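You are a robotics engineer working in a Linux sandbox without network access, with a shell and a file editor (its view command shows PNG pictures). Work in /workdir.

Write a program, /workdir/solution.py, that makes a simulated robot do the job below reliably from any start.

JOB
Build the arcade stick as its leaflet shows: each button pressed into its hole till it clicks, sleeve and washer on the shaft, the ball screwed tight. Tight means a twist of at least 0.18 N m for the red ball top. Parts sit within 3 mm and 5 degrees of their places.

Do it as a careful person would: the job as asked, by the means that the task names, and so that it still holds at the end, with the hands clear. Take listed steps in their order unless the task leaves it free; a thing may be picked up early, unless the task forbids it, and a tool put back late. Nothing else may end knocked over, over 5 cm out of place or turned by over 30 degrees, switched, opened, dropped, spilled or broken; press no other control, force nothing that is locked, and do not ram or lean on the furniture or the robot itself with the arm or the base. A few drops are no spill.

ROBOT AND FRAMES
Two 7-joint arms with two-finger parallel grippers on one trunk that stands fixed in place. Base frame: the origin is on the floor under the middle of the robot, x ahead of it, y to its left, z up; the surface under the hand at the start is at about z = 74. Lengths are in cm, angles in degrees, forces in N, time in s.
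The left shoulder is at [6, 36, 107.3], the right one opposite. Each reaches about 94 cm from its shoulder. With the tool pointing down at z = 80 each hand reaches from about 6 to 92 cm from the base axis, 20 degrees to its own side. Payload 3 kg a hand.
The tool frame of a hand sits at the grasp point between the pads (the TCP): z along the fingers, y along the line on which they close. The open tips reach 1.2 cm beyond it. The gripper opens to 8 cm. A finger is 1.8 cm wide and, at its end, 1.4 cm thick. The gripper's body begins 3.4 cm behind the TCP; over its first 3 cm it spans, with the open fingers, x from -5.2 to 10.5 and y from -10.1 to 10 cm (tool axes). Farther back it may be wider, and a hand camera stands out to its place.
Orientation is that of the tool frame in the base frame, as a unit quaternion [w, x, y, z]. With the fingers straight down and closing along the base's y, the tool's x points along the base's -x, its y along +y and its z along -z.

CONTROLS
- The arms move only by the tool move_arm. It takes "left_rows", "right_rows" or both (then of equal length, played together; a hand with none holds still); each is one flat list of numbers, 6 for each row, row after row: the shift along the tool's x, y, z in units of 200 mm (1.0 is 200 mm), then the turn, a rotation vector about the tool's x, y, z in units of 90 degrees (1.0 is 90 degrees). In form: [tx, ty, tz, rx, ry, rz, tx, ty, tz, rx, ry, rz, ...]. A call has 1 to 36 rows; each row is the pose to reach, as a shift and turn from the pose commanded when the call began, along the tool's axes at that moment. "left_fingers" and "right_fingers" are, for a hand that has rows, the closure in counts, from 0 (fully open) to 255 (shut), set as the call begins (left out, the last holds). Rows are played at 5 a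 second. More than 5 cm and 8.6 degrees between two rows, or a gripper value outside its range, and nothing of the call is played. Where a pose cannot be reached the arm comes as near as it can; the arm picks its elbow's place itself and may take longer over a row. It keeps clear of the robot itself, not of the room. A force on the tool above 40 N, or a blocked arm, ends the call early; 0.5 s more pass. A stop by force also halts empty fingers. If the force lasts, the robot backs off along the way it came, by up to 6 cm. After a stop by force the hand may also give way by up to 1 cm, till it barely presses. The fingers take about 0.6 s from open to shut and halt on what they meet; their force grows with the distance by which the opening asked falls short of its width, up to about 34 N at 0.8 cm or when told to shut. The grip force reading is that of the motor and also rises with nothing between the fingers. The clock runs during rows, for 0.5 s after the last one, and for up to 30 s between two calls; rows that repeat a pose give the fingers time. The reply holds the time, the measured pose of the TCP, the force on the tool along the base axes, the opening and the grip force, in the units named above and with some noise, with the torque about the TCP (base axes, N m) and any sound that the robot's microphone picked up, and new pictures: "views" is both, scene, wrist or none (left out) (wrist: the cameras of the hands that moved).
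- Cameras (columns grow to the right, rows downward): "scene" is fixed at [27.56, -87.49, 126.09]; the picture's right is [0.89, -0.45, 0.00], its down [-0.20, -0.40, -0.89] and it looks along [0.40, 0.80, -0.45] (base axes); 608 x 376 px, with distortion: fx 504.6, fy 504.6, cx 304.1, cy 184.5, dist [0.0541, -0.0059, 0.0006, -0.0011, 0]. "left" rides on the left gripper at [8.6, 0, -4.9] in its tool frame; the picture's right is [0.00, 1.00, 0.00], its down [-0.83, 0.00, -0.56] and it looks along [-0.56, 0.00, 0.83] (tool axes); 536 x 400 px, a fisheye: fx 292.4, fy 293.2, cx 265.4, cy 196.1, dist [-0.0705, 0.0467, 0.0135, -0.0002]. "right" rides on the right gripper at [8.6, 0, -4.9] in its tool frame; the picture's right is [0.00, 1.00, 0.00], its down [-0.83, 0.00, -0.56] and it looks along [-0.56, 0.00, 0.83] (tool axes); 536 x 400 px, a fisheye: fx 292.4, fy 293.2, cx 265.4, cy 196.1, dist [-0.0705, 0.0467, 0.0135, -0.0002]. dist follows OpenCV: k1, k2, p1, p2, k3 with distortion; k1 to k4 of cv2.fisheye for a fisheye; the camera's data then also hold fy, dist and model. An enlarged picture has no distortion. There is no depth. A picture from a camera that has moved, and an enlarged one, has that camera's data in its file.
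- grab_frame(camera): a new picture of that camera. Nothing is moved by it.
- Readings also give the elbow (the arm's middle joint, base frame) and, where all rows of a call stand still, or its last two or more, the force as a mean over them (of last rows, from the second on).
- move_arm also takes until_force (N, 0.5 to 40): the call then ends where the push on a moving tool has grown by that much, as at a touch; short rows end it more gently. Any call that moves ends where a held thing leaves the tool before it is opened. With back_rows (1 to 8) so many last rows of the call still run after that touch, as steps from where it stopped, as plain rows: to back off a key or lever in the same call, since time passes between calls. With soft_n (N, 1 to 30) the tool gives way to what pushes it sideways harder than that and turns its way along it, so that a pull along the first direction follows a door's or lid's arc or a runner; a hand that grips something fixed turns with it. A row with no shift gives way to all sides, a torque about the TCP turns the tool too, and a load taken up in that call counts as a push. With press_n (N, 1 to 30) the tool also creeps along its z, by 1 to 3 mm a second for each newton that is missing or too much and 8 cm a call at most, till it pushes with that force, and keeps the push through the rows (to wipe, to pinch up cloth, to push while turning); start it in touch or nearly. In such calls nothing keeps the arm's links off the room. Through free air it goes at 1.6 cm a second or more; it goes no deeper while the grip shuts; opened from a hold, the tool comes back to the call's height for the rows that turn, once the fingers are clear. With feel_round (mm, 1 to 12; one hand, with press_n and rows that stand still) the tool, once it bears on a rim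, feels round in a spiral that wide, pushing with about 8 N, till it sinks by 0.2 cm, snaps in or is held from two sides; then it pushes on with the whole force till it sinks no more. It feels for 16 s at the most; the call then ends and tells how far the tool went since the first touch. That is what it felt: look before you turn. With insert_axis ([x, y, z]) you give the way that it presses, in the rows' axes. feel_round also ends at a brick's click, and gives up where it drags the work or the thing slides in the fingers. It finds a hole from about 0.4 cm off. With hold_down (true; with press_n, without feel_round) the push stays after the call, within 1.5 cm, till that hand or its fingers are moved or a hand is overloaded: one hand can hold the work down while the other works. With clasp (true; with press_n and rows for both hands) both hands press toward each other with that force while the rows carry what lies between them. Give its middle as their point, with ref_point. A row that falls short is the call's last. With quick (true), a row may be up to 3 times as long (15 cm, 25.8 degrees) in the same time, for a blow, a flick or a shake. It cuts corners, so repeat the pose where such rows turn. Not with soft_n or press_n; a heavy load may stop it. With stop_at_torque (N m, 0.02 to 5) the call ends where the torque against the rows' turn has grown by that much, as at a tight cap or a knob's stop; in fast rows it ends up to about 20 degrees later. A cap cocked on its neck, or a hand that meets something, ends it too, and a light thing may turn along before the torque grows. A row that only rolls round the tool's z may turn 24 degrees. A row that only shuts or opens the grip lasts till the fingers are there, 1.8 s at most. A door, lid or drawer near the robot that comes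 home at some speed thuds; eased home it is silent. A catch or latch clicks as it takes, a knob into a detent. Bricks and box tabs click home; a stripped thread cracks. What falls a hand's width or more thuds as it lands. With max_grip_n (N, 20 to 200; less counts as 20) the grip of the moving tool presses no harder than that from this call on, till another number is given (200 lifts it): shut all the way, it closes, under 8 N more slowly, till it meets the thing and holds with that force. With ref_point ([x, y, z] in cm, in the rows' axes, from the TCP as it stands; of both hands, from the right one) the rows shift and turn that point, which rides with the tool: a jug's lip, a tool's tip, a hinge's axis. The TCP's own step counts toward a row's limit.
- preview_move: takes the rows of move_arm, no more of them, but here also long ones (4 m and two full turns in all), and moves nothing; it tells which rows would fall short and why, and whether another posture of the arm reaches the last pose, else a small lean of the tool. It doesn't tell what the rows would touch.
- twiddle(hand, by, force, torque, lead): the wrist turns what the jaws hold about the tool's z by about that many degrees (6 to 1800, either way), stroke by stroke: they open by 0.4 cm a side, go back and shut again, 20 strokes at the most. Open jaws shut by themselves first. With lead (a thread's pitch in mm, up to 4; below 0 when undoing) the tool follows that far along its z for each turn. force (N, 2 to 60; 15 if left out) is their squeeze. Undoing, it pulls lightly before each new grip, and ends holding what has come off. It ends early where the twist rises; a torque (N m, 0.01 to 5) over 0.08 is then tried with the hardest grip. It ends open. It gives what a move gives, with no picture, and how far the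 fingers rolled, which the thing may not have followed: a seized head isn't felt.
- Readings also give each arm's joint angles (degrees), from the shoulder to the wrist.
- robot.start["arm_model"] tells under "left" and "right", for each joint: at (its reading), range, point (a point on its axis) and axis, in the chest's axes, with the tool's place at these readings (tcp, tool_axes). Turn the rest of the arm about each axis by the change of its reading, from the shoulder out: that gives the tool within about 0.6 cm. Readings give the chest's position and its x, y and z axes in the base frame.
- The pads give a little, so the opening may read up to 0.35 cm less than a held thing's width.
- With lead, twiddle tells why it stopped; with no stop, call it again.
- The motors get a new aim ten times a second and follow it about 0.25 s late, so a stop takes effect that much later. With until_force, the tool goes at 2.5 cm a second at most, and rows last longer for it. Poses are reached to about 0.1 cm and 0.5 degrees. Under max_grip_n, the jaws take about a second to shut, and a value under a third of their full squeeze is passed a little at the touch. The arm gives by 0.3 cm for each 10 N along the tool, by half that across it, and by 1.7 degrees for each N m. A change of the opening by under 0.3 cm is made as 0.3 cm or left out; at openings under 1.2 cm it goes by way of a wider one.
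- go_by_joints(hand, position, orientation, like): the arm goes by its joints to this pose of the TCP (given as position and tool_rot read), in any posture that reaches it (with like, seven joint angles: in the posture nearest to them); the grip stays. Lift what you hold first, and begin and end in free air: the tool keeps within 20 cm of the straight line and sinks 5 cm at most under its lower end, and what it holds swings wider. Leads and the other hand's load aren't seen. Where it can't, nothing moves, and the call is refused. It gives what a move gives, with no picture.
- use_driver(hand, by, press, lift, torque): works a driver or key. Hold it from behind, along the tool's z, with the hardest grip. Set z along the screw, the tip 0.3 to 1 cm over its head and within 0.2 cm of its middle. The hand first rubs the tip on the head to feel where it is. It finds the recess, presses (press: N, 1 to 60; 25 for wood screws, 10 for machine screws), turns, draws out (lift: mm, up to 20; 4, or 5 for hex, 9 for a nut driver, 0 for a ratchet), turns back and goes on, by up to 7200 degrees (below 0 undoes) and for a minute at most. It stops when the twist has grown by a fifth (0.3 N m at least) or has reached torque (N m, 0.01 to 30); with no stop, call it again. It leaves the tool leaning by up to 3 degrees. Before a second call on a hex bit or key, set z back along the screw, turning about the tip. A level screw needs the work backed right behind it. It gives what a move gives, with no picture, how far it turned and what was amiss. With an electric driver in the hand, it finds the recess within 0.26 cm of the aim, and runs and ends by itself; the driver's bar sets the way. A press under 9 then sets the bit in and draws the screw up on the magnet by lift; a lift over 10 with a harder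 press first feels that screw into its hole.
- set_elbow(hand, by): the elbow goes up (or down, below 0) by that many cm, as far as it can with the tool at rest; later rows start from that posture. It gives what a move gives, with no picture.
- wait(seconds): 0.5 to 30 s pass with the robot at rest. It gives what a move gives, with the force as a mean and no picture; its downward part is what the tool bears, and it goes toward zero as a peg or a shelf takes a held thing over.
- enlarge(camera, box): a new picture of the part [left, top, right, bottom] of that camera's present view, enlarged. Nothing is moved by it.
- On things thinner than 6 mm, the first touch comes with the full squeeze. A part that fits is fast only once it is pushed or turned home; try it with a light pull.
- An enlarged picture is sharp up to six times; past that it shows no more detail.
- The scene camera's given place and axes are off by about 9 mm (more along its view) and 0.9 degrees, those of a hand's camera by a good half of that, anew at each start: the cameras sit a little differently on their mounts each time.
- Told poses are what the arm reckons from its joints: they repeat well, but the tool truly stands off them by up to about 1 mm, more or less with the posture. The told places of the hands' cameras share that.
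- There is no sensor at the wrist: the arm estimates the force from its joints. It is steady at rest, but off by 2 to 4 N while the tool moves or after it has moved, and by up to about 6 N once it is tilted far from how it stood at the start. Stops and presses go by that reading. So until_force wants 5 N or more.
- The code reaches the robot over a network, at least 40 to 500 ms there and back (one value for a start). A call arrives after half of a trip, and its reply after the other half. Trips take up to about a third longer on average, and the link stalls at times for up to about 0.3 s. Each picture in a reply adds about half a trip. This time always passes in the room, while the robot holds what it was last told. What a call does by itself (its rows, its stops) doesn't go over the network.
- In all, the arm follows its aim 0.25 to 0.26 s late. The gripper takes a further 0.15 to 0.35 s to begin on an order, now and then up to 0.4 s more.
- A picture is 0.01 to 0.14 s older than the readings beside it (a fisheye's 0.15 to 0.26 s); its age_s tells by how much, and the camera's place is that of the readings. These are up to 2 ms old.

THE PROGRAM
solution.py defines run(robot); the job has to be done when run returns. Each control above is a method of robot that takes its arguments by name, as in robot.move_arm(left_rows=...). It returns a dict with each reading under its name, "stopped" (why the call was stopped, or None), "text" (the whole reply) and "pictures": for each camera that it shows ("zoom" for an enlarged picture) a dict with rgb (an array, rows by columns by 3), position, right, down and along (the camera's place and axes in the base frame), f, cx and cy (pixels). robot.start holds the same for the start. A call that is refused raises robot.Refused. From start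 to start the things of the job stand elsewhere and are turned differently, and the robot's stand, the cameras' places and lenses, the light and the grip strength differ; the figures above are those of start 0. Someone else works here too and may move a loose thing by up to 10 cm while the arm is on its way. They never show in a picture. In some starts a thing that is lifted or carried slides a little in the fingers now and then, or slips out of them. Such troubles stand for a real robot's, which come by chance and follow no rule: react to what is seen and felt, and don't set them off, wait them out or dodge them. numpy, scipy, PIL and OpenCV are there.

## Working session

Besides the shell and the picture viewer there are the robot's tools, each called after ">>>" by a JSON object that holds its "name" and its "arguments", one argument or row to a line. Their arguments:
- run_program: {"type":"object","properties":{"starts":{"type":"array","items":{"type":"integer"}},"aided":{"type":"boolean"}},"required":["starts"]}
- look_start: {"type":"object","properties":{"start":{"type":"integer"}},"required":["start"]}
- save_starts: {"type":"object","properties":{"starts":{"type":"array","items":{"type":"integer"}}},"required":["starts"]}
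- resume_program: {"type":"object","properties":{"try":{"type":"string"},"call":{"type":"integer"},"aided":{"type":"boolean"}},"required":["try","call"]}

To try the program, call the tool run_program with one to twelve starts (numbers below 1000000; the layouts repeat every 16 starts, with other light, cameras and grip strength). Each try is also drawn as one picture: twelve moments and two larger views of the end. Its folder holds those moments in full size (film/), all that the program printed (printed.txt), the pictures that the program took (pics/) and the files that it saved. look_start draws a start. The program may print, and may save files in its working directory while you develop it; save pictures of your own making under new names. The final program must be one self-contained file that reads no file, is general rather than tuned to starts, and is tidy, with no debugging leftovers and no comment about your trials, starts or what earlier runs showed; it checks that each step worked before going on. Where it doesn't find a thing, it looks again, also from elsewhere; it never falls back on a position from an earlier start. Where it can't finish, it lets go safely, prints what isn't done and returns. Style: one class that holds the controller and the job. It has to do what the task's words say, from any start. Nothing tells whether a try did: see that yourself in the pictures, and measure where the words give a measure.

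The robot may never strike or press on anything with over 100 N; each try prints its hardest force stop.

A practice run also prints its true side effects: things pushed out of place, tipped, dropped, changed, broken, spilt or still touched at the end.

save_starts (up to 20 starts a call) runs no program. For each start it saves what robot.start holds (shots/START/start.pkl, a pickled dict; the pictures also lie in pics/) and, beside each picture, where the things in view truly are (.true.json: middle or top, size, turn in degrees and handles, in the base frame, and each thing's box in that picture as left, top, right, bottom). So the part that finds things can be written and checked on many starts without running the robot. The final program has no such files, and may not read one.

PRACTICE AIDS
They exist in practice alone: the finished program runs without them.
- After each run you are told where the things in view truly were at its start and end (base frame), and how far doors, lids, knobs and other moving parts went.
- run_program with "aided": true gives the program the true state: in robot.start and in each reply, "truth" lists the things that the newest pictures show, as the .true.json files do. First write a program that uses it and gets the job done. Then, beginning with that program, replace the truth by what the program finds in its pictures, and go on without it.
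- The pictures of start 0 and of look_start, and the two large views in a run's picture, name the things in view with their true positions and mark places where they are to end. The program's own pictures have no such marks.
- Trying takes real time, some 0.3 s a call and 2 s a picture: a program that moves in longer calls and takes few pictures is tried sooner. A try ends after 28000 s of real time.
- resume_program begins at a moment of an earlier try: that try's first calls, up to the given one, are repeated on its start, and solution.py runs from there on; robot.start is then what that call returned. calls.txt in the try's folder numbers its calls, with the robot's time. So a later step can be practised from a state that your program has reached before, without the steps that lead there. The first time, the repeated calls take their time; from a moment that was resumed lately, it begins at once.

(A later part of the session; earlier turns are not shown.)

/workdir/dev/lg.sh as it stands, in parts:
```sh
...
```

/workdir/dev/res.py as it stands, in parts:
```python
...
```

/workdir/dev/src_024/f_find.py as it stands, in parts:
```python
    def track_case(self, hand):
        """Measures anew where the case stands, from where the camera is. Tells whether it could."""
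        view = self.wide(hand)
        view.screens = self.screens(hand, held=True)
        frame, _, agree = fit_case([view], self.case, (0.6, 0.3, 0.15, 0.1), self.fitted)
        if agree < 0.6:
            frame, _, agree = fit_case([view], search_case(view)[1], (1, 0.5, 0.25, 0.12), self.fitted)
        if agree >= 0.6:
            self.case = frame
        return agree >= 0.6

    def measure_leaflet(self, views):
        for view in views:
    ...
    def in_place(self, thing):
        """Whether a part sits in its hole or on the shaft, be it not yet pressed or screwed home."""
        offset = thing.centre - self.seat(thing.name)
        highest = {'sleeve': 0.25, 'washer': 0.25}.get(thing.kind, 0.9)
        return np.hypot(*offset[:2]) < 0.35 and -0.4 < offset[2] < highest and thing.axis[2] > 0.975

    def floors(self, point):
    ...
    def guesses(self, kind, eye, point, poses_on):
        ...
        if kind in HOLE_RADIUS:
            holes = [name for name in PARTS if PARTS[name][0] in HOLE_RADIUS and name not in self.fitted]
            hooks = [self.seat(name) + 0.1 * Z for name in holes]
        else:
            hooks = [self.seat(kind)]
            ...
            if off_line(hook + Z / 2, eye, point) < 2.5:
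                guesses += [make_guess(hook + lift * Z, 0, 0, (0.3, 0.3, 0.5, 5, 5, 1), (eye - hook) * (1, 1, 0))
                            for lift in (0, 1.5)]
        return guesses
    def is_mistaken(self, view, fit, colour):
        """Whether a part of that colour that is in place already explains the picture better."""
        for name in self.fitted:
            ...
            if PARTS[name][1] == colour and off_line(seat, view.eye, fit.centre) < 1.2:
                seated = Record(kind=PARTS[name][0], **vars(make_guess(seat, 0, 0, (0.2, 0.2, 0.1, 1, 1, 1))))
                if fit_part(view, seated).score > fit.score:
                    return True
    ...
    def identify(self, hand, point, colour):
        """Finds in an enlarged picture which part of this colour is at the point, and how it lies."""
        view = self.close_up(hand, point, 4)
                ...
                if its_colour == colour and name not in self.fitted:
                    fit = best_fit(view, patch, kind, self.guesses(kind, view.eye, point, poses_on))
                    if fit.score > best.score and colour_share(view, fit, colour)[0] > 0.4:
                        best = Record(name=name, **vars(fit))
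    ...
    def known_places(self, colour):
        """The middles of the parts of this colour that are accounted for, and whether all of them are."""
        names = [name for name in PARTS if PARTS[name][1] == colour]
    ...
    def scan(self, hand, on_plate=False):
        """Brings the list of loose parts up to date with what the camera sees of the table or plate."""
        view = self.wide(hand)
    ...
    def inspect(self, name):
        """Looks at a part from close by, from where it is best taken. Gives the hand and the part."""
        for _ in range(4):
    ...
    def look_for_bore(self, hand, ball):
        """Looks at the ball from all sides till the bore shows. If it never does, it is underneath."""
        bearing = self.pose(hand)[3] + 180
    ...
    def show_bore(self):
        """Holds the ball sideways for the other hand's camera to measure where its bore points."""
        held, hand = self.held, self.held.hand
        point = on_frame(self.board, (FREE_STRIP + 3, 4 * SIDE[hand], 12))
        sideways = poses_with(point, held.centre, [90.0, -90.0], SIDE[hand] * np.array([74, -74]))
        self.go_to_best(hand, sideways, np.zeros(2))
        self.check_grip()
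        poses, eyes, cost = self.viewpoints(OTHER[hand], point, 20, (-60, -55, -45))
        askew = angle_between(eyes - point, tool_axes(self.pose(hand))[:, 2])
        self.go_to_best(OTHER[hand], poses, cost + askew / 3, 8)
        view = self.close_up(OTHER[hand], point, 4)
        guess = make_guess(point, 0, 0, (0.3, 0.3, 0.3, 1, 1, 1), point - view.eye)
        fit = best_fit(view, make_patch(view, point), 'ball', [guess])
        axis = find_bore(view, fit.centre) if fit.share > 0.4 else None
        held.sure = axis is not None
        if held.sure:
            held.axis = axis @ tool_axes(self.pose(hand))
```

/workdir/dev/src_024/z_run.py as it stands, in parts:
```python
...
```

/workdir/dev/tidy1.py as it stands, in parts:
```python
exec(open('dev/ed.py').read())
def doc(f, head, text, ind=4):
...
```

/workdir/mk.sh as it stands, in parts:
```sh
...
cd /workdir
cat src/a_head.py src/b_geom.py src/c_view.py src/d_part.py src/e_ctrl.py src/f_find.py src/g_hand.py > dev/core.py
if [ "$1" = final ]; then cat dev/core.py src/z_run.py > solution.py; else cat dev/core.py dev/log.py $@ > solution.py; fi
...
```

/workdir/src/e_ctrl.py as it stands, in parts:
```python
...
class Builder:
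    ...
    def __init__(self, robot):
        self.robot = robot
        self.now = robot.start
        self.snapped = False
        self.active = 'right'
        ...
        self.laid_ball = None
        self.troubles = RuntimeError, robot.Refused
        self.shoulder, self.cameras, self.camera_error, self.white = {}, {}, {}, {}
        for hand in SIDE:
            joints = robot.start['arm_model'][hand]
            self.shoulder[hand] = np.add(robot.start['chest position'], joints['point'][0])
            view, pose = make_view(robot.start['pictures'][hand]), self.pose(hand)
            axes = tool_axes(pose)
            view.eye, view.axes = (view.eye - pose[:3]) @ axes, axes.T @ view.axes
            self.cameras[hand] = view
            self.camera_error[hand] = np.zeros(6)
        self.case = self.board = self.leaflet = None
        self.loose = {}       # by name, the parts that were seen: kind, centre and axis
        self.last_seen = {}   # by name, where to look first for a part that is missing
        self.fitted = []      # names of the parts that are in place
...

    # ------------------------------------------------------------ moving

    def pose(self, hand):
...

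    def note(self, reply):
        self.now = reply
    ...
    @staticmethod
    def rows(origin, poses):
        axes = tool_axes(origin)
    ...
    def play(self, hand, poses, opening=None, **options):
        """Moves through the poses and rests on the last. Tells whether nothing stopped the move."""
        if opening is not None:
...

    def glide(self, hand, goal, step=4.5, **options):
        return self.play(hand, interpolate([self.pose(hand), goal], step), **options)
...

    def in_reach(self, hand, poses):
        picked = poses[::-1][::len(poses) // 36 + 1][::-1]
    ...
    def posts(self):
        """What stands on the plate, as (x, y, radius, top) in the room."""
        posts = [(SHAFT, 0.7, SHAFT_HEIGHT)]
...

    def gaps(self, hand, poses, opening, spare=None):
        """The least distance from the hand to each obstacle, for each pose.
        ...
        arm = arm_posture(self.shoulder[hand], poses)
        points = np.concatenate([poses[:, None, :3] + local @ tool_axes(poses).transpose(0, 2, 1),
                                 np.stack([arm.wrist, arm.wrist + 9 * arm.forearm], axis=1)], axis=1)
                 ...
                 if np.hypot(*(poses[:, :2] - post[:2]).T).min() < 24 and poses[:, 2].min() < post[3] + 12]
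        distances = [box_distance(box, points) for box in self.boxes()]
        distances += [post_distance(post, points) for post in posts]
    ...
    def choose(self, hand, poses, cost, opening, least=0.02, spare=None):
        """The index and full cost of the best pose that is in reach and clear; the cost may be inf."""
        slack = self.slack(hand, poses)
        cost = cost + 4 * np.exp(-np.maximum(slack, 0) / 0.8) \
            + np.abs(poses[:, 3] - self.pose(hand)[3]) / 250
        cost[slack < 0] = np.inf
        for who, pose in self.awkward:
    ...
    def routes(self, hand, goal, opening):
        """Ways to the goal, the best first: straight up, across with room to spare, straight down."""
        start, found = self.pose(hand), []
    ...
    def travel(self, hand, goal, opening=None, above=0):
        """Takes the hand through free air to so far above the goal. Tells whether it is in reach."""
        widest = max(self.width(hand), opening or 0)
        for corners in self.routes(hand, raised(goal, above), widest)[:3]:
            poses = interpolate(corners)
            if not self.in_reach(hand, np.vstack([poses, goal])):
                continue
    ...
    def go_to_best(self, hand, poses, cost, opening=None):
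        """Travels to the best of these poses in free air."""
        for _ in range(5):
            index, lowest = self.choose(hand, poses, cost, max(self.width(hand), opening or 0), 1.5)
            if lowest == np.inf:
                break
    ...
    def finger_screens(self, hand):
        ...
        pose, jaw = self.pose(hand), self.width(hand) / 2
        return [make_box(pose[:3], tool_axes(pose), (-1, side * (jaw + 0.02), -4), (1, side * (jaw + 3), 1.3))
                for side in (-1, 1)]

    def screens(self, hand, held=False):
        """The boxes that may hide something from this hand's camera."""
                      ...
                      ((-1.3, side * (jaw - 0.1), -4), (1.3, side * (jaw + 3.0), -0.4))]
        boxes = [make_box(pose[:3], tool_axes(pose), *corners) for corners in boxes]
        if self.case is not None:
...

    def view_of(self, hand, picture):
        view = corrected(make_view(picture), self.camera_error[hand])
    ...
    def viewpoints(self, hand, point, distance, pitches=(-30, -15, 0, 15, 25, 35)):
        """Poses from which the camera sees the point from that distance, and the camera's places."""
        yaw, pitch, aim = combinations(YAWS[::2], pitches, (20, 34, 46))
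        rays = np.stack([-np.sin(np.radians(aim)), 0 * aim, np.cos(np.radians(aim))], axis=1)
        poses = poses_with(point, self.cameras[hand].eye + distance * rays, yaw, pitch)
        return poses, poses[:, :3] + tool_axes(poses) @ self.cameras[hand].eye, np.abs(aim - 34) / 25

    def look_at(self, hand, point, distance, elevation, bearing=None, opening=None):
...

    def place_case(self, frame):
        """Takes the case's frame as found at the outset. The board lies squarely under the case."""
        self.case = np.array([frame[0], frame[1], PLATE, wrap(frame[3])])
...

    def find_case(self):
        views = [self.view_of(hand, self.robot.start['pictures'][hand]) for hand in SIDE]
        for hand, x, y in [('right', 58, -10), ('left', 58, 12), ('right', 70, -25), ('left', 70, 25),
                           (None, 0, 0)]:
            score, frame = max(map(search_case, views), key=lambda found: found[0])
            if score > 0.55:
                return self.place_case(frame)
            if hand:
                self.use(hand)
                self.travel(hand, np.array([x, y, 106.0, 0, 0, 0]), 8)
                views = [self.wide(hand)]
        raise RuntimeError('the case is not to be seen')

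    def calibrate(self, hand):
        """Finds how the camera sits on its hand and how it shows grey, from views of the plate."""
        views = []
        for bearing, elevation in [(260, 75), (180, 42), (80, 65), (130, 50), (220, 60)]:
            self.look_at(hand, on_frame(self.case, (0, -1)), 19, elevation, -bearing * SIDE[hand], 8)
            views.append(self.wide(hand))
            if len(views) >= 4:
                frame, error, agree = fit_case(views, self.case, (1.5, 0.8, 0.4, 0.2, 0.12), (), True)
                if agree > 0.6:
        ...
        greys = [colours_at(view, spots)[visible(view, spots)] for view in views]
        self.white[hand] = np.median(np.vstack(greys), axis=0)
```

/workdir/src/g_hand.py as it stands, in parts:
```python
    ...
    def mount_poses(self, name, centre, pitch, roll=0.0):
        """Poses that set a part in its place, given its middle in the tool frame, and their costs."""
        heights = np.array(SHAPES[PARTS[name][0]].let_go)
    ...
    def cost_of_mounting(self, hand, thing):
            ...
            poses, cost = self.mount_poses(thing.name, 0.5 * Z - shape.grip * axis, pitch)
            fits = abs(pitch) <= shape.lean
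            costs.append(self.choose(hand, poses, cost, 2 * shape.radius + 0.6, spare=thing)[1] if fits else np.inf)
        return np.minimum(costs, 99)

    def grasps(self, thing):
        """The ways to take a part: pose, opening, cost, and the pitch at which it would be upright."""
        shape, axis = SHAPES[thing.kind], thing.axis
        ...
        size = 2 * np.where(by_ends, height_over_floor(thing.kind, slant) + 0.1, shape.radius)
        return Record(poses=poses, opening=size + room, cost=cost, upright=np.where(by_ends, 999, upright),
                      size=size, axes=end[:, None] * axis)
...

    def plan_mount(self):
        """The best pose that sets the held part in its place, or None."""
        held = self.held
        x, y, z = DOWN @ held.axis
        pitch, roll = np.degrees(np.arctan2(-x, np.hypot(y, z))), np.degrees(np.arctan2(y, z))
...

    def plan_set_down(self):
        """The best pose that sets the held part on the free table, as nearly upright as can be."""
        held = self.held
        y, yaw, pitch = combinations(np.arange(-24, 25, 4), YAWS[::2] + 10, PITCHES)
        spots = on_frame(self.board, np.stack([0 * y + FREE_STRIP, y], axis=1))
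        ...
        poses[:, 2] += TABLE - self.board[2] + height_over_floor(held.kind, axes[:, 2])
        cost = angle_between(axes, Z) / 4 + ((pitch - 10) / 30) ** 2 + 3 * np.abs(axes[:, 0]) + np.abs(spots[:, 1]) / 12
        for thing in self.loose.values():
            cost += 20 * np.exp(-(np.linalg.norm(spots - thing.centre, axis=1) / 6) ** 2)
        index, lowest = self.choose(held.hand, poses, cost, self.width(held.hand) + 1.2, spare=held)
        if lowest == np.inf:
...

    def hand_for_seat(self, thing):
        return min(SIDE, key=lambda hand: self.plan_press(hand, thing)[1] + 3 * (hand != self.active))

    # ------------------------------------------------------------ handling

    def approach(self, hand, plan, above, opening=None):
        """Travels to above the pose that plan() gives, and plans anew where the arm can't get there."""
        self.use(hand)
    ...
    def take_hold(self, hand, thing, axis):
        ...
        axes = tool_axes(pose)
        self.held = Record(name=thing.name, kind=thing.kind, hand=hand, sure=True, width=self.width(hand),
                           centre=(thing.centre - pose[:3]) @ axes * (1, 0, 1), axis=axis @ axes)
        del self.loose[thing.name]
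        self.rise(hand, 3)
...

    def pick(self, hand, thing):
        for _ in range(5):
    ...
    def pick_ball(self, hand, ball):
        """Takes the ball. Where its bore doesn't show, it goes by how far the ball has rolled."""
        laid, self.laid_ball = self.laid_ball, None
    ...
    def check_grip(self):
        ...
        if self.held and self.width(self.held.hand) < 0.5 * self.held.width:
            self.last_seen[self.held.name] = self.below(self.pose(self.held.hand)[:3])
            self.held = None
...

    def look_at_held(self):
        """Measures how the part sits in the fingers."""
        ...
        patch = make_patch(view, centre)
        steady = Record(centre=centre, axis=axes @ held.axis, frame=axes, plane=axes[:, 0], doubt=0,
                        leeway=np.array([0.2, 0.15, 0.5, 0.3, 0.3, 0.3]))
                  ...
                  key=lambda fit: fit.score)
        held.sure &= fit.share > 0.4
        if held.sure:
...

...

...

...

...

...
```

```bash
cd /workdir && cat > dev/tidy2.py <<'E'
exec(open('dev/ed.py').read())
def doc(f, head, text, ind=8):
    sub(f, head + '\n', head + '\n' + ' ' * ind + '"""' + text + '"""\n')
g='e_ctrl.py'
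between(g,'''        self.now = robot.start
''','''        self.shoulder, self''','''        self.troubles = RuntimeError, robot.Refused
        self.now = robot.start  # the newest readings
        self.active = 'right'   # the hand at work; the other one is parked
        self.awkward = []       # (hand, pose) that the arm turned out not to reach
        self.case = self.board = self.leaflet = None
        self.loose = {}         # by name, the parts that were seen: kind, centre and axis
        self.last_seen = {}     # by name, where to look first for a part that is missing
        self.fitted = []        # names of the parts that are in place
        self.held = None        # the part in the fingers, its centre and axis in the tool frame
        self.laid_ball = None   # how the ball lay as it was set down
        self.snapped = False    # whether the button in hand has clicked
        self.tight = False      # whether the ball has taken its torque
''')
between(g,'''        self.case = self.board = self.leaflet = None
        self.loose = {}       #''','''
    # ------------------------------------------------------------ moving''','')
doc(g,'    def note(self, reply):','Keeps the readings of a reply, and listens for the click of a button.')
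doc(g,'    def rows(origin, poses):','The rows of move_arm that lead from the origin through the poses.')
doc(g,'    def glide(self, hand, goal, step=4.5, **options):','Moves straight to the goal, by so many cm a row at the most.')
doc(g,'    def in_reach(self, hand, poses):','Asks the robot whether the arm can follow these poses.')
sub(g,'''"""Moves through the poses and rests on the last. Tells whether nothing stopped the move."""''','''"""Moves through the poses and rests on the last. Tells whether nothing stopped it."""''')
between(g,'''        points = np.concatenate([poses[:, None, :3] + local''','''        distances = [box_distance''','''        on_hand = poses[:, None, :3] + local @ tool_axes(poses).transpose(0, 2, 1)
        on_arm = np.stack([arm.wrist, arm.wrist + 9 * arm.forearm], axis=1)
        points, radii = np.hstack([on_hand, on_arm]), np.append(shape[:, 3], (6.5, 6.5))
        posts = [standing_room(thing) for thing in self.loose.values() if thing is not spare]
        posts = [post for post in posts + self.posts()
                 if np.hypot(*(poses[:, :2] - post[:2]).T).min() < 24
                 and poses[:, 2].min() < post[3] + 12]
''')
between(g,'''        """What stands on the plate, as''','''    def gaps''','''        """What stands on the plate and the board, as (x, y, radius, top) in the room."""
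        if self.case is None:
            return []
        posts = [(SHAFT, 0.7, SHAFT_HEIGHT)]
        for name in self.fitted:
            kind, _, place = PARTS[name]
            posts += [(place, radius, top) for radius, top in SHAPES[kind].mounted]
        pegs = [(*on_frame(self.board, peg)[:2], 0.7, BOARD + 1.8) for peg in PEGS]
        return pegs + [(*on_frame(self.case, place)[:2], radius, self.case[2] + top)
                       for place, radius, top in posts]

''')
sub(g,'''"""The index and full cost of the best pose that is in reach and clear; the cost may be inf."""
        slack = self.slack(hand, poses)
        cost = cost + 4 * np.exp(-np.maximum(slack, 0) / 0.8) \\
            + np.abs(poses[:, 3] - self.pose(hand)[3]) / 250
''','''"""The index and full cost of the best pose that is in reach and clear; inf if none is."""
        slack = self.slack(hand, poses)
        cost = cost + 4 * np.exp(-np.maximum(slack, 0) / 0.8)
        cost += np.abs(poses[:, 3] - self.pose(hand)[3]) / 250
''')
sub(g,'''"""Ways to the goal, the best first: straight up, across with room to spare, straight down."""''','''"""Ways to the goal, the best first: straight up, across with room to spare, and down."""''')
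sub(g,'''"""Takes the hand through free air to so far above the goal. Tells whether it is in reach."""''','''"""Takes the hand through free air to so far above the goal. Tells whether it could."""''')
sub(g,'''        for _ in range(5):
            index, lowest = self.choose(hand, poses, cost, max(self.width(hand), opening or 0), 1.5)
''','''        widest = max(self.width(hand), opening or 0)
        for _ in range(5):
            index, lowest = self.choose(hand, poses, cost, widest, 1.5)
''')
between(g,'''        return [make_box(pose[:3], tool_axes(pose), (-1, side''','''    def screens''','''        return [make_box(pose[:3], tool_axes(pose), (-1, side * (jaw + 0.02), -4),
                         (1, side * (jaw + 3), 1.3)) for side in (-1, 1)]

''')
between(g,'''        boxes = [make_box(pose[:3], tool_axes(pose), *corners) for''','''    def view_of''','''        if held and self.held and self.held.hand == hand:
            boxes.append((self.held.centre - 1.7, self.held.centre + 1.7))
        boxes = [make_box(pose[:3], tool_axes(pose), *corners) for corners in boxes]
        if self.case is not None:
            case, leaflet = self.boxes()[:2]
            case.centre, case.half = case.centre - 0.7 * Z, case.half + 0.4
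            boxes += [case, leaflet]
        return boxes

''')
doc(g,'    def view_of(self, hand, picture):',"The view of a hand's picture, with the camera's place and colours set right.")
sub(g,'''"""Poses from which the camera sees the point from that distance, and the camera's places."""''','''"""Poses that show the point from that distance, the camera's places, and their costs."""''')
sub(g,'''        poses = poses_with(point, self.cameras[hand].eye + distance * rays, yaw, pitch)
        return poses, poses[:, :3] + tool_axes(poses) @ self.cameras[hand].eye, np.abs(aim - 34) / 25
''','''        eye = self.cameras[hand].eye
        poses = poses_with(point, eye + distance * rays, yaw, pitch)
        return poses, poses[:, :3] + tool_axes(poses) @ eye, np.abs(aim - 34) / 25
''')
sub(g,'''    def place_case(self, frame):
        """Takes the case's frame as found at the outset. The board lies squarely under the case."""''','''    # ------------------------------------------------------------ finding the case

    def place_case(self, frame):
        """Takes the case's frame as found at the outset. The board lies squarely under it."""''')
between(g,'''    def find_case''','''    def calibrate''','''    def find_case(self):
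        """Looks for the case in the first pictures, then from one place after another."""
        views = [self.view_of(hand, self.robot.start['pictures'][hand]) for hand in SIDE]
        lookouts = [('right', 58, -10), ('left', 58, 12), ('right', 70, -25), ('left', 70, 25)]
        score, frame = max(map(search_case, views), key=lambda found: found[0])
        while score < 0.55:
            if not lookouts:
                raise RuntimeError('the case is not to be seen')
            hand, x, y = lookouts.pop(0)
            self.use(hand)
            self.travel(hand, np.array([x, y, 106.0, 0, 0, 0]), 8)
            score, frame = search_case(self.wide(hand))
        self.place_case(frame)

''')
sub(g,'''"""Finds how the camera sits on its hand and how it shows grey, from views of the plate."""
        views = []
''','''"""Finds how the camera sits on its hand and how it shows grey, from views of the plate."""
        views, spans = [], (1.5, 0.8, 0.4, 0.2, 0.12)
''')
sub(g,'''            self.look_at(hand, on_frame(self.case, (0, -1)), 19, elevation, -bearing * SIDE[hand], 8)
''','''            self.look_at(hand, on_frame(self.case, -Y), 19, elevation, -bearing * SIDE[hand], 8)
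''')
sub(g,'fit_case(views, self.case, (1.5, 0.8, 0.4, 0.2, 0.12), (), True)','fit_case(views, self.case, spans, calibrate=True)')
sub(g,'''        self.white[hand] = np.median(np.vstack(greys), axis=0)
''','''        self.white[hand] = np.median(np.vstack(greys), axis=0)
''')

g='f_find.py'
between(g,'    def track_case','''        if agree >= 0.6:''','''    def track_case(self, hand):
        """Measures anew, from where the camera is, where the case stands. Tells whether it can."""
        view = self.wide(hand)
        view.screens = self.screens(hand, held=True)
        frame, _, agree = fit_case([view], self.case, (0.6, 0.3, 0.15, 0.1), self.fitted)
        if agree < 0.6:
            rough = search_case(view)[1]
            frame, _, agree = fit_case([view], rough, (1, 0.5, 0.25, 0.12), self.fitted)
''')
doc(g,'    def measure_leaflet(self, views):','Narrows down the room that is left to the leaflet, where the views show its edge.')
sub(g,'''        """Whether a part sits in its hole or on the shaft, be it not yet pressed or screwed home."""
        offset = thing.centre - self.seat(thing.name)
        highest = {'sleeve': 0.25, 'washer': 0.25}.get(thing.kind, 0.9)
        return np.hypot(*offset[:2]) < 0.35 and -0.4 < offset[2] < highest and thing.axis[2] > 0.975
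''','''        """Whether a part sits in its hole or on the shaft, be it not yet pressed or screwed."""
        x, y, z = thing.centre - self.seat(thing.name)
        highest = 0.25 if thing.kind in ('sleeve', 'washer') else 0.9
        return np.hypot(x, y) < 0.35 and -0.4 < z < highest and thing.axis[2] > 0.975
''')
sub(g,'''            holes = [name for name in PARTS if PARTS[name][0] in HOLE_RADIUS and name not in self.fitted]
            hooks = [self.seat(name) + 0.1 * Z for name in holes]
''','''            hooks = [self.seat(name) + 0.1 * Z for name in PARTS
                     if PARTS[name][0] in HOLE_RADIUS and name not in self.fitted]
''')
sub(g,'''                guesses += [make_guess(hook + lift * Z, 0, 0, (0.3, 0.3, 0.5, 5, 5, 1), (eye - hook) * (1, 1, 0))
''','''                facing = (eye - hook) * (1, 1, 0)
                guesses += [make_guess(hook + lift * Z, 0, 0, (0.3, 0.3, 0.5, 5, 5, 1), facing)
''')
sub(g,'''"""Whether a part of that colour that is in place already explains the picture better."""''','''"""Whether a part of that colour that is in place already explains the view better."""''')
sub(g,'''                seated = Record(kind=PARTS[name][0], **vars(make_guess(seat, 0, 0, (0.2, 0.2, 0.1, 1, 1, 1))))
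''','''                seated = make_guess(seat, 0, 0, (0.2, 0.2, 0.1, 1, 1, 1))
                seated.kind = PARTS[name][0]
''')
sub(g,'''"""Finds in an enlarged picture which part of this colour is at the point, and how it lies."""''','''"""Finds in an enlarged view which part of this colour is at the point, and how it lies."""''')
sub(g,'''                    fit = best_fit(view, patch, kind, self.guesses(kind, view.eye, point, poses_on))
''','''                    guesses = self.guesses(kind, view.eye, point, poses_on)
                    fit = best_fit(view, patch, kind, guesses)
''')
sub(g,'''"""The middles of the parts of this colour that are accounted for, and whether all of them are."""''','''"""The middles of the parts of this colour that are accounted for, and whether all are."""''')
sub(g,'''"""Brings the list of loose parts up to date with what the camera sees of the table or plate."""''','''"""Brings the list of loose parts up to date with what shows on the table or the plate."""''')
sub(g,'''"""Looks at a part from close by, from where it is best taken. Gives the hand and the part."""''','''"""Looks at a part from close by, from where it is best taken. Gives hand and part."""''')
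sub(g,'''"""Looks at the ball from all sides till the bore shows. If it never does, it is underneath."""''','''"""Looks at the ball from all sides till the bore shows. If it doesn't, it is below."""''')
sub(g,'''"""Holds the ball sideways for the other hand's camera to measure where its bore points."""''','''"""Holds the ball sideways for the other camera to measure where its bore points."""''')
sub(g,'''        sideways = poses_with(point, held.centre, [90.0, -90.0], SIDE[hand] * np.array([74, -74]))
''','''        sideways = poses_with(point, held.centre, [90.0, -90.0], SIDE[hand] * np.array([74, -74]))
''')

g='g_hand.py'
sub(g,'''"""Poses that set a part in its place, given its middle in the tool frame, and their costs."""''','''"""Poses that set a part in its place, given its middle in the tool frame, with costs."""''')
between(g,'''            fits = abs(pitch) <= shape.lean''','''        return np.minimum(costs, 99)''','''            cost += 0 if abs(pitch) <= shape.lean else np.inf
            costs.append(self.choose(hand, poses, cost, 2 * shape.radius + 0.6, spare=thing)[1])
''')
sub(g,'''"""The ways to take a part: pose, opening, cost, and the pitch at which it would be upright."""''','''"""The ways to take a part: pose, opening, cost, and the pitch that then sets it upright."""''')
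between(g,'''        return Record(poses=poses, opening=size + room''','''    def plan_mount''','''        return Record(poses=poses, opening=size + room, cost=cost, size=size,
                      upright=np.where(by_ends, 999, upright), axes=end[:, None] * axis)

    def plan_grasp(self, thing, hands):
        """The best grasp with what has to follow it: setting the part in, or down to regrip."""
        ways, best = self.grasps(thing), Record(cost=np.inf)
        left_over = np.abs(ways.upright - np.clip(ways.upright, -28, 48))
        regrip = np.interp(left_over, (0, 15, 30, 95, 115, 180, 181), (14, 16, 30, 33, 45, 50, 40))
        nearest_pitch = np.searchsorted(np.append(PITCHES - 2.5, PITCHES[-1] + 2.5), ways.upright)
        for hand in hands:
            mount = np.pad(self.cost_of_mounting(hand, thing), 1, constant_values=99)
            cost = ways.cost + np.minimum(mount[nearest_pitch], regrip) + (hand != self.active)
            index, lowest = self.choose(hand, ways.poses, cost, ways.opening, spare=thing)
            if lowest < best.cost:
                best = Record(hand=hand, cost=lowest, pose=ways.poses[index], axis=ways.axes[index],
                              opening=ways.opening[index], size=ways.size[index])
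        if best.cost == np.inf:
            raise RuntimeError('there is no room to take it')
        return best

''')
between(g,'''        held = self.held
        x, y, z = DOWN''','''    def plan_set_down''','''        held, hand = self.held, self.held.hand
        x, y, z = DOWN @ held.axis
        pitch, roll = np.degrees(np.arctan2(-x, np.hypot(y, z))), np.degrees(np.arctan2(y, z))
        if abs(pitch) > SHAPES[held.kind].lean + 4 or abs(roll) > 20 or not held.sure:
            return None
        if held.kind == 'ball':
            if np.hypot(pitch, roll) > 5:
                return None
            pitch = roll = 0
        poses, cost = self.mount_poses(held.name, held.centre, pitch, roll)
        cost += 0.5 * (np.abs(poses[:, 3] - self.pose(hand)[3]) > 5)
        if held.kind == 'ball':
            cost += 20 * (self.slack(hand, poses - 1.2 * QUARTER_TURN) < 0)
        index, lowest = self.choose(hand, poses, cost, self.width(hand) + 0.8, spare=held)
        return poses[index] if lowest < np.inf else None

''')
sub(g,'''"""The best pose that sets the held part on the free table, as nearly upright as can be."""
        held = self.held
''','''"""The best pose that sets the held part on the free table, as upright as can be."""
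        held, hand = self.held, self.held.hand
''')
sub(g,'''        cost = angle_between(axes, Z) / 4 + ((pitch - 10) / 30) ** 2 + 3 * np.abs(axes[:, 0]) + np.abs(spots[:, 1]) / 12
''','''        cost = angle_between(axes, Z) / 4 + 3 * np.abs(axes[:, 0])
        cost += ((pitch - 10) / 30) ** 2 + np.abs(spots[:, 1]) / 12
''')
sub(g,'self.choose(held.hand, poses, cost, self.width(held.hand) + 1.2, spare=held)','self.choose(hand, poses, cost, self.width(hand) + 1.2, spare=held)')
between(g,'''    def hand_for_seat''','''    # ------------------------------------------------------------ handling''','''    def hand_for_seat(self, thing):
        """The hand that gets at a part's place more easily."""
        costs = {hand: self.plan_press(hand, thing)[1] + 3 * (hand != self.active) for hand in SIDE}
        return min(costs, key=costs.get)

''')
sub(g,'''"""Travels to above the pose that plan() gives, and plans anew where the arm can't get there."""''','''"""Travels to above the pose that plan() gives, and plans anew where the arm can't."""''')
between(g,'''        self.held = Record(name=thing.name, kind=thing.kind, hand=hand''','''        del self.loose[thing.name]''','''        self.held = Record(name=thing.name, kind=thing.kind, hand=hand, width=self.width(hand),
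                           centre=(thing.centre - pose[:3]) @ axes * (1, 0, 1), axis=axis @ axes,
                           sure=True)
''')
doc(g,'    def pick(self, hand, thing):','Takes a loose part, after a last look at it from just above.')
sub(g,'''"""Takes the ball. Where its bore doesn't show, it goes by how far the ball has rolled."""''','''"""Takes the ball. Where its bore doesn't show, it goes by how far the ball has rolled."""''')
between(g,'''            self.last_seen[self.held.name] = self.below(''','''    def look_at_held''','''            point = self.pose(self.held.hand)[:3]
            self.last_seen[self.held.name] = np.append(point[:2], self.floors(point)[0] + 1.3)
            self.held = None
            raise RuntimeError('it slipped out of the fingers')

''')
between(g,'''        steady = Record(centre=centre''','''        held.sure &= fit.share''','''        common = dict(centre=centre, frame=axes, plane=axes[:, 0])
        steady = [Record(axis=axes @ held.axis, leeway=np.array([0.2, 0.15, 0.5, 0.3, 0.3, 0.3]),
                         doubt=0, **common)]
        turned = [Record(axis=axes @ turn(Y, angle) @ held.axis, doubt=4 + abs(angle) / 10,
                         leeway=np.array([0.5, 0.15, 0.5, 3, 15, 3]), **common)
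                  for angle in (0, -15, 15, -30, 30, -50, 50) if held.kind != 'ball']
        fit = max((best_fit(view, patch, held.kind, guesses, 1.2) for guesses in (steady, turned)),
                  key=lambda fit: fit.score)
''')
doc(g,'    def draw_off(self, hand, room):','Opens the fingers by so much and lifts them clear.')
doc(g,'    def set_down(self):','Lays the held part on the table, to be taken again with a better grip.')
sub(g,'''"""The height of the tool at which the held part is level with its hole or the shaft's tip."""''','''"""The tool's height at which the held part is level with its hole or the shaft's tip."""''')
sub(g,'''"""Holds the part just over its place and measures it there. Gives the pose that sets it in."""''','''"""Holds the part just over its place and measures it. Gives the pose that sets it in."""''')
sub(g,'''"""Lowers the held part toward the pose, shifted by the offset. Tells how far it sank in."""''','''"""Lowers the held part toward the pose, shifted by the offset. Tells how far it sank."""''')
sub(g,'''"""Gives the held ball a quarter turn under a light push. Tells whether it then resists a pull."""''','''"""Gives the held ball a quarter turn under a light push. Tells if it resists a pull."""''')
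sub(g,'''"""Touches the shaft with the ball, spot after spot, till it sinks from its flat into its bore."""''','''"""Touches the shaft with the ball, spot after spot, till the tip slips into its bore."""''')
sub(g,'''"""Screws a loose ball on further, and takes off again one that is tight before it is down."""
        poses = poses_with(ball.centre, 0.5 * Z, YAWS, 0)
        pose = self.approach(hand, lambda: poses[self.choose(hand, poses, 0 * YAWS, 5, spare=ball)[0]], 3.2, 5)
''','''"""Screws a loose ball on further, and takes off one that is tight before it is down."""
        def plan():
            poses = poses_with(ball.centre, 0.5 * Z, YAWS, 0)
            return poses[self.choose(hand, poses, 0 * YAWS, 5, spare=ball)[0]]

        pose = self.approach(hand, plan, 3.2, 5)
''')
sub(g,'''"""Takes the next step with this part. Tells whether the part is then in place for good."""''','''"""Takes the next step with this part. Tells whether it is then in place for good."""''')
sub(g,'''        elif thing.kind == 'ball' and not (self.tight and thing.centre[2] < self.seat('ball')[2] + 0.35):
            self.mend_ball(hand, thing)
            return False
''','''        elif thing.kind == 'ball':
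            if not self.tight or thing.centre[2] > self.seat('ball')[2] + 0.35:
                self.mend_ball(hand, thing)
                return False
''')
sub(g,'''"""Works on a part till it is in place. Where a step fails, it starts again from what is there."""''','''"""Works on a part till it is in place. After a failed step it goes by what it finds."""''')
doc(g,'    def back_off(self):','Lifts the hand off the work after a failed step, and sees whether it holds anything.')
doc(g,'    def build(self):','Does the whole job, and prints what came of it.')
sub(g,'''else 'The arcade stick is built.')
''','''else 'The arcade stick is built.')
''')
E
python3 dev/tidy2.py; awk 'length>100{print FILENAME":"FNR": "$0}' src/*.py; ./mk.sh final; grep -n -B3 "^class \|^def run\|# --------" solution.py | grep -v "^--" | head -90; tail -c 200 src/z_run.py | xxd | tail -2
```

```text
1730 solution.py
20-YAWS = np.arange(-220.0, 221.0, 10.0)
21-PITCHES = np.arange(-45.0, 56.0, 5.0)
22-
23:# ---------------------------------------------------------------- the kit
63-BORE_CONTRAST = 0.08  # the least step from the ball's red to the grey of its bore
64-
65-
66:# ---------------------------------------------------------------- geometry
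224-                  roll=angle_between(np.cross(along, link), np.cross(line, Z)))
225-
226-
227:# ---------------------------------------------------------------- pictures
324-    return scores[where], np.array(where) + (np.array(template.shape) - 1) // 2
325-
326-
327:# ---------------------------------------------------------------- the case and the leaflet
439-    return best
440-
441-
442:# ---------------------------------------------------------------- the shapes of the parts
535-            thing.centre[2] + height_over_floor(thing.kind, -thing.axis[2]) + 0.1)
536-
537-
538:# ---------------------------------------------------------------- finding the parts
719-    return -unit(np.maximum(scores - 0.7 * scores.max(), 0) @ ways)
720-
721-
722:# ---------------------------------------------------------------- the controller and the job
723-
724-
725:class Builder:
749-            self.cameras[hand] = view
750-            self.camera_error[hand] = np.zeros(6)
751-
752:    # ------------------------------------------------------------ moving
825-        rows = {hand + '_rows': self.rows(self.pose(hand), picked)}
826-        return 'every row is in reach' in self.robot.preview_move(**rows)['text']
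827-
828:    # ------------------------------------------------------------ keeping clear
972-        self.park(OTHER[hand])
973-        self.active = hand
974-
975:    # ------------------------------------------------------------ looking
1035-        cost += 12 * blocked(eyes[:, None], around, self.boxes()[:2]).mean(axis=1)
1036-        self.go_to_best(hand, poses, cost, opening)
1037-
1038:    # ------------------------------------------------------------ finding the case
1096-        if contrast > 0.05:
1097-            self.leaflet = Record(frame=frame - (0.3, 0, 0, 0), width=LEAFLET_WIDTH + 2)
1098-
1099:    # ------------------------------------------------------------ finding the parts
1288-        if held.sure:
1289-            held.axis = axis @ tool_axes(self.pose(hand))
1290-
1291:    # ------------------------------------------------------------ planning
1399-        costs = {hand: self.plan_press(hand, thing)[1] + 3 * (hand != self.active) for hand in SIDE}
1400-        return min(costs, key=costs.get)
1401-
1402:    # ------------------------------------------------------------ handling
1631-            ball.centre = ball.centre + (self.pose(hand) - pose)[:3]
1632-            self.take_hold(hand, ball, Z)
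1633-
1634:    # ------------------------------------------------------------ the job
1726-        self.withdraw()
1727-        missing = [name for name in PARTS if name not in self.fitted]
1728-        print('Not done: %s.' % ', '.join(missing) if missing else 'The arcade stick is built.')
1729:def run(robot):bash: xxd: command not found
```

```bash
cd /workdir && printf '\n\ndef run(robot):\n    Builder(robot).build()\n' > src/z_run.py && tail -22 runs/024_start33/log.txt | cut -c1-190; ls runs/024_start33/p*.pkl | tail -8
```

```text
580 #377 p107 identify ball [63.27 32.28 75.61] share 0.93 score 33 tilt 0 hd 0 ERR [ 0.07  0.08 -0.09] tilt 0/0
585 #380 p108 has_moved False
588 #381 p108 lower left goal [ 63.27  32.28  76.11 -80.     0.     0.  ] short -0.04 F [0.  2.1 0.5]
592 #383 p108 pick left [ 63.23  32.3   79.11 -79.86   0.18  -0.15] ball sure True c [-0.01  0.    0.45] a [ 0. -0. -1.] w 3.30 ERR [ 0.03  0.09 -0.04] tilt 0/2
596 #386 p109 track_case True [62.09 -3.94 80.16 -0.06] ERR [ 0.09 -0.04]
598 #389 p110 look_at_held ball sure True c [-0.05  0.03  0.48] a [ 0. -0. -1.] w 3.30 ERR [ 0.1   0.01 -0.09] tilt 0/2
   #391 stopped: stopped in row 6 (left hand): the force on the tool changed by as much as was asked; the commanded pose now lies on the row's line, as far along as the tool got [] [61.35  4
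602 #391 p110 lower left goal [ 61.31   4.3   85.04 -80.     0.     0.  ] short 0.93 F [2.3 0.1 1.6]
602 #391 p110 touch [0.45 0.  ] depth -0.05
   #393 stopped: stopped in row 7 (left hand): the force on the tool changed by as much as was asked; the commanded pose now lies on the row's line, as far along as the tool got [] [60.84  4
606 #393 p110 lower left goal [ 60.86   4.3   85.04 -80.     0.     0.  ] short 0.53 F [0.7 1.3 0.2]
606 #393 p110 touch [0. 0.] depth 0.35
   #395 stopped: stopped in row 7 (left hand): the force on the tool changed by as much as was asked; the commanded pose now lies on the row's line, as far along as the tool got [] [60.87  4
612 #395 p110 catch_thread True
612 #395 p110 mount True
   #396 twiddle None [60.79  4.3  85.26] [ 0.01  0.11 -0.01]
   #397 twiddle None [60.77  4.21 85.04] [-0.05  0.28  0.12]
   #398 twiddle the twist at the wrist rose to the torque asked for [60.7   4.31 84.97] [-0.2   0.07 -0.08]
783 #400 p110 screw True
786 #403 p111 scan left 1
786 #404 p112 identify ball [60.78  4.32 84.44] share 0.93 score 33 tilt 0 hd 0 ERR [ 0.08  0.02 -0.16] tilt 0/0
786 #404 p112 fit ======= ball cpu 66
runs/024_start33/p105_identify_z.pkl
runs/024_start33/p106_identify_z.pkl
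runs/024_start33/p107_identify_z.pkl
runs/024_start33/p108_has_moved_z.pkl
runs/024_start33/p109_track_case_w.pkl
runs/024_start33/p110_look_at_held_z.pkl
runs/024_start33/p111_scan_w.pkl
runs/024_start33/p112_identify_z.pkl
```

```bash
cd /workdir && cat > dev/x.py <<'E'
def run(robot):
    b = restore(robot, '024_start33/p110_look_at_held_z.pkl', 33)
    b.robot.start = pickle.load(open('/workdir/shots/33/start.pkl', 'rb'))
    th = b.release(); th.centre, th.axis = b.seat('ball'), Z
    b.twiddle('left', 100, [0.28]); b.set_fingers('left', 5); b.rise('left', 4)
    b.tight = True
    real = b.screw
    def once(hand):
        b.screw = real
        b.twiddle(hand, 200, [0.28]); b.set_fingers(hand, 5); b.rise(hand, 4)
    b.screw = once
    try: b.fit('ball')
    except Exception as e: print(traceback.format_exc()[-600:])
    b.withdraw()
E
./mk.sh dev/res.py dev/x.py
```

```text
1810 solution.py
```

>>> {"name": "resume_program", "arguments": {
  "try": "024_start33",
  "call": 395,
  "aided": true
}}

```text
start 33: the program ran to its end; ended at 639 s after 9 calls; force stops 0; side effects: none; picture: runs/026_start33/film.png
truly, at the start (base frame, cm): shaft sleeve middle [69.0, 23.7, 76.6], turned 162.0 degrees; red dust washer middle [61.5, 24.0, 76.5], turned -90.0 degrees; red arcade button middle [66.7, -24.9, 76.5], turned -77.0 degrees; yellow arcade button middle [63.1, -41.2, 75.3], turned -24.0 degrees; green arcade button middle [47.0, -36.9, 75.3], turned -1.0 degrees; blue arcade button middle [76.7, -27.9, 75.6], turned -77.0 degrees; orange arcade button middle [48.6, -27.3, 75.3], turned 99.0 degrees; purple arcade button middle [44.7, -4.3, 75.3], turned 98.0 degrees; white arcade button middle [47.8, 19.4, 75.3], turned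 51.0 degrees; black arcade button middle [75.2, 30.8, 75.3], turned -26.0 degrees; red ball top middle [63.2, 32.2, 75.7], turned -103.0 degrees; arcade stick case middle [62.0, -4.0, 79.5], turned -90.0 degrees; arcade stick board middle [62.0, -4.0, 75.4], turned -90.0 degrees
truly, at the end (base frame, cm): shaft sleeve middle [60.8, 4.3, 81.6], turned 159.0 degrees; red dust washer middle [60.9, 4.2, 80.3], turned -90.0 degrees; red arcade button middle [62.4, -5.1, 79.7], turned -77.0 degrees; yellow arcade button middle [63.8, -9.3, 79.7], turned 35.0 degrees; green arcade button middle [63.5, -13.7, 79.7], turned -112.0 degrees; blue arcade button middle [57.6, -4.5, 79.7], turned -87.0 degrees; orange arcade button middle [59.0, -8.7, 79.7], turned 53.0 degrees; purple arcade button middle [58.7, -13.1, 79.7], turned 68.0 degrees; white arcade button middle [68.8, -7.9, 79.7], turned 53.0 degrees; black arcade button middle [68.9, -12.4, 79.7], turned -147.0 degrees; red ball top middle [60.8, 4.3, 85.1], turned 67.0 degrees
^^^^^^^^^^^^^^^^^^^^^^^^^^^^^^^^^^^^^^^^^^^^^^^^^^^^^^^^^^^^^^^^^^^^^^^^^^^^^^^^^^^^^^^^^^^^^^^^^^^^^^^^^^^^^^^^^^^^^^^^^^
                     now={k: v for k, v in b.now.items() if k not in ('pictures', 'truth')}, state=state),
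                     ^^^^^^^^^^^^^^^^^^^^^^^^^^^^^^^^^^^^^^^^^^^^^^^^^^^^^^^^^^^^^^^^^^^^^^^^^^^^^^^^^^^^^
                open('p%03d_%s_%s.pkl' % (s.n, s.tag, 'w' if k == 'grab_frame' else 'z'), 'wb')); s.n += 1
                ^^^^^^^^^^^^^^^^^^^^^^^^^^^^^^^^^^^^^^^^^^^^^^^^^^^^^^^^^^^^^^^^^^^^^^^^^^^^^^^^
AttributeError: Can't get local object 'run.<locals>.once'
```

```bash
cd /workdir && dev/lg.sh 026_start33 "twiddle" 60 170
```

```text
   #1 twiddle None [60.78  4.27 85.57] [0.14 0.31 0.03]
634 #6 fit raised AttributeError("Can't get local object 'run.<locals>.once'")
```

```bash
cd /workdir && python3 - <<'E'
s=open('dev/x.py').read()
s=s.replace("real = b.screw","real = Builder.screw").replace("def once(hand)","def once(b, hand)").replace("b.screw = real","Builder.screw = real").replace("b.screw = once","Builder.screw = once")
open('dev/x.py','w').write(s)
E
./mk.sh dev/res.py dev/x.py
```

```text
1810 solution.py
```

>>> {"name": "resume_program", "arguments": {
  "try": "024_start33",
  "call": 395,
  "aided": true
}}

```text
start 33: the program ran to its end; ended at 863 s after 47 calls; force stops 0; side effects: none; picture: runs/027_start33/film.png
truly, at the start (base frame, cm): shaft sleeve middle [69.0, 23.7, 76.6], turned 162.0 degrees; red dust washer middle [61.5, 24.0, 76.5], turned -90.0 degrees; red arcade button middle [66.7, -24.9, 76.5], turned -77.0 degrees; yellow arcade button middle [63.1, -41.2, 75.3], turned -24.0 degrees; green arcade button middle [47.0, -36.9, 75.3], turned -1.0 degrees; blue arcade button middle [76.7, -27.9, 75.6], turned -77.0 degrees; orange arcade button middle [48.6, -27.3, 75.3], turned 99.0 degrees; purple arcade button middle [44.7, -4.3, 75.3], turned 98.0 degrees; white arcade button middle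 [47.8, 19.4, 75.3], turned 51.0 degrees; black arcade button middle [75.2, 30.8, 75.3], turned -26.0 degrees; red ball top middle [63.2, 32.2, 75.7], turned -103.0 degrees; arcade stick case middle [62.0, -4.0, 79.5], turned -90.0 degrees; arcade stick board middle [62.0, -4.0, 75.4], turned -90.0 degrees
truly, at the end (base frame, cm): shaft sleeve middle [60.7, 4.3, 81.6], turned 159.0 degrees; red dust washer middle [60.7, 4.3, 80.3], turned -90.0 degrees; red arcade button middle [62.4, -5.1, 79.7], turned -77.0 degrees; yellow arcade button middle [63.8, -9.3, 79.7], turned 36.0 degrees; green arcade button middle [63.4, -13.7, 79.7], turned -111.0 degrees; blue arcade button middle [57.6, -4.5, 79.7], turned -87.0 degrees; orange arcade button middle [59.0, -8.7, 79.7], turned 53.0 degrees; purple arcade button middle [58.6, -13.1, 79.7], turned 69.0 degrees; white arcade button middle [68.8, -7.8, 79.7], turned 53.0 degrees; black arcade button middle [68.8, -12.3, 79.7], turned -146.0 degrees; red ball top middle [60.7, 4.3, 84.6], turned -95.0 degrees
```

```bash
cd /workdir && dev/lg.sh 027_start33 "twiddle" 60 170
```

```text
   #1 twiddle None [60.76  4.28 85.57] [0.15 0.34 0.04]
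634 #7 p1 identify ball [60.84  4.27 84.98] share 0.95 score 34 tilt 0 hd 0 ERR [ 0.04 -0.03 -0.12] tilt 0/0
641 #10 p1 lower left goal [  60.84    4.27   85.48 -180.      0.      0.  ] short -0.03 F [2.1 1.5 0.3]
   #11 twiddle it has come off its thread and is still held [60.81  4.21 86.02] [0.21 0.14 0.06]
659 #16 p2 track_case True [62.1  -3.93 80.12  0.04] ERR [ 0.1  -0.03]
662 #19 p3 look_at_held ball sure True c [-0.16  0.01  0.49] a [ 0.  0. -1.] w 3.30 ERR [ 0.1   0.04 -0.1 ] tilt 0/0
666 #21 p3 lower left goal [61.23  4.16 85.01 40.    0.    0.  ] short 0.91 F [0.4 1.  1. ]
666 #21 p3 touch [0.45 0.  ] depth -0.03
669 #23 p3 lower left goal [60.78  4.16 85.01 40.    0.    0.  ] short 0.52 F [0.7 0.1 2.6]
669 #23 p3 touch [0. 0.] depth 0.36
675 #25 p3 catch_thread True
675 #25 p3 mount True
   #26 twiddle None [60.8   4.22 85.44] [0.1  0.23 0.09]
692 #32 p5 identify ball [60.8   4.29 84.97] share 0.94 score 34 tilt 0 hd 0 ERR [ 0.   -0.01 -0.13] tilt 0/0
698 #35 p5 lower left goal [  60.8     4.29   85.47 -180.      0.      0.  ] short 0.04 F [-0.8  0.  -0.1]
   #36 twiddle None [60.73  4.27 85.17] [-0.15  0.12  0.14]
   #37 twiddle None [60.72  4.31 84.89] [0.06 0.17 0.1 ]
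   #38 twiddle the twist at the wrist rose to the torque asked for [60.74  4.35 84.87] [0.02 0.24 0.05]
854 #40 p5 screw True
858 #44 p7 identify ball [60.81  4.3  84.46] share 0.95 score 34 tilt 0 hd 0 ERR [ 0.11 -0.   -0.14] tilt 0/0
858 #44 p7 fit ======= ball cpu 5
```

```bash
cd /workdir && ./mk.sh
```

```text
1789 solution.py
```

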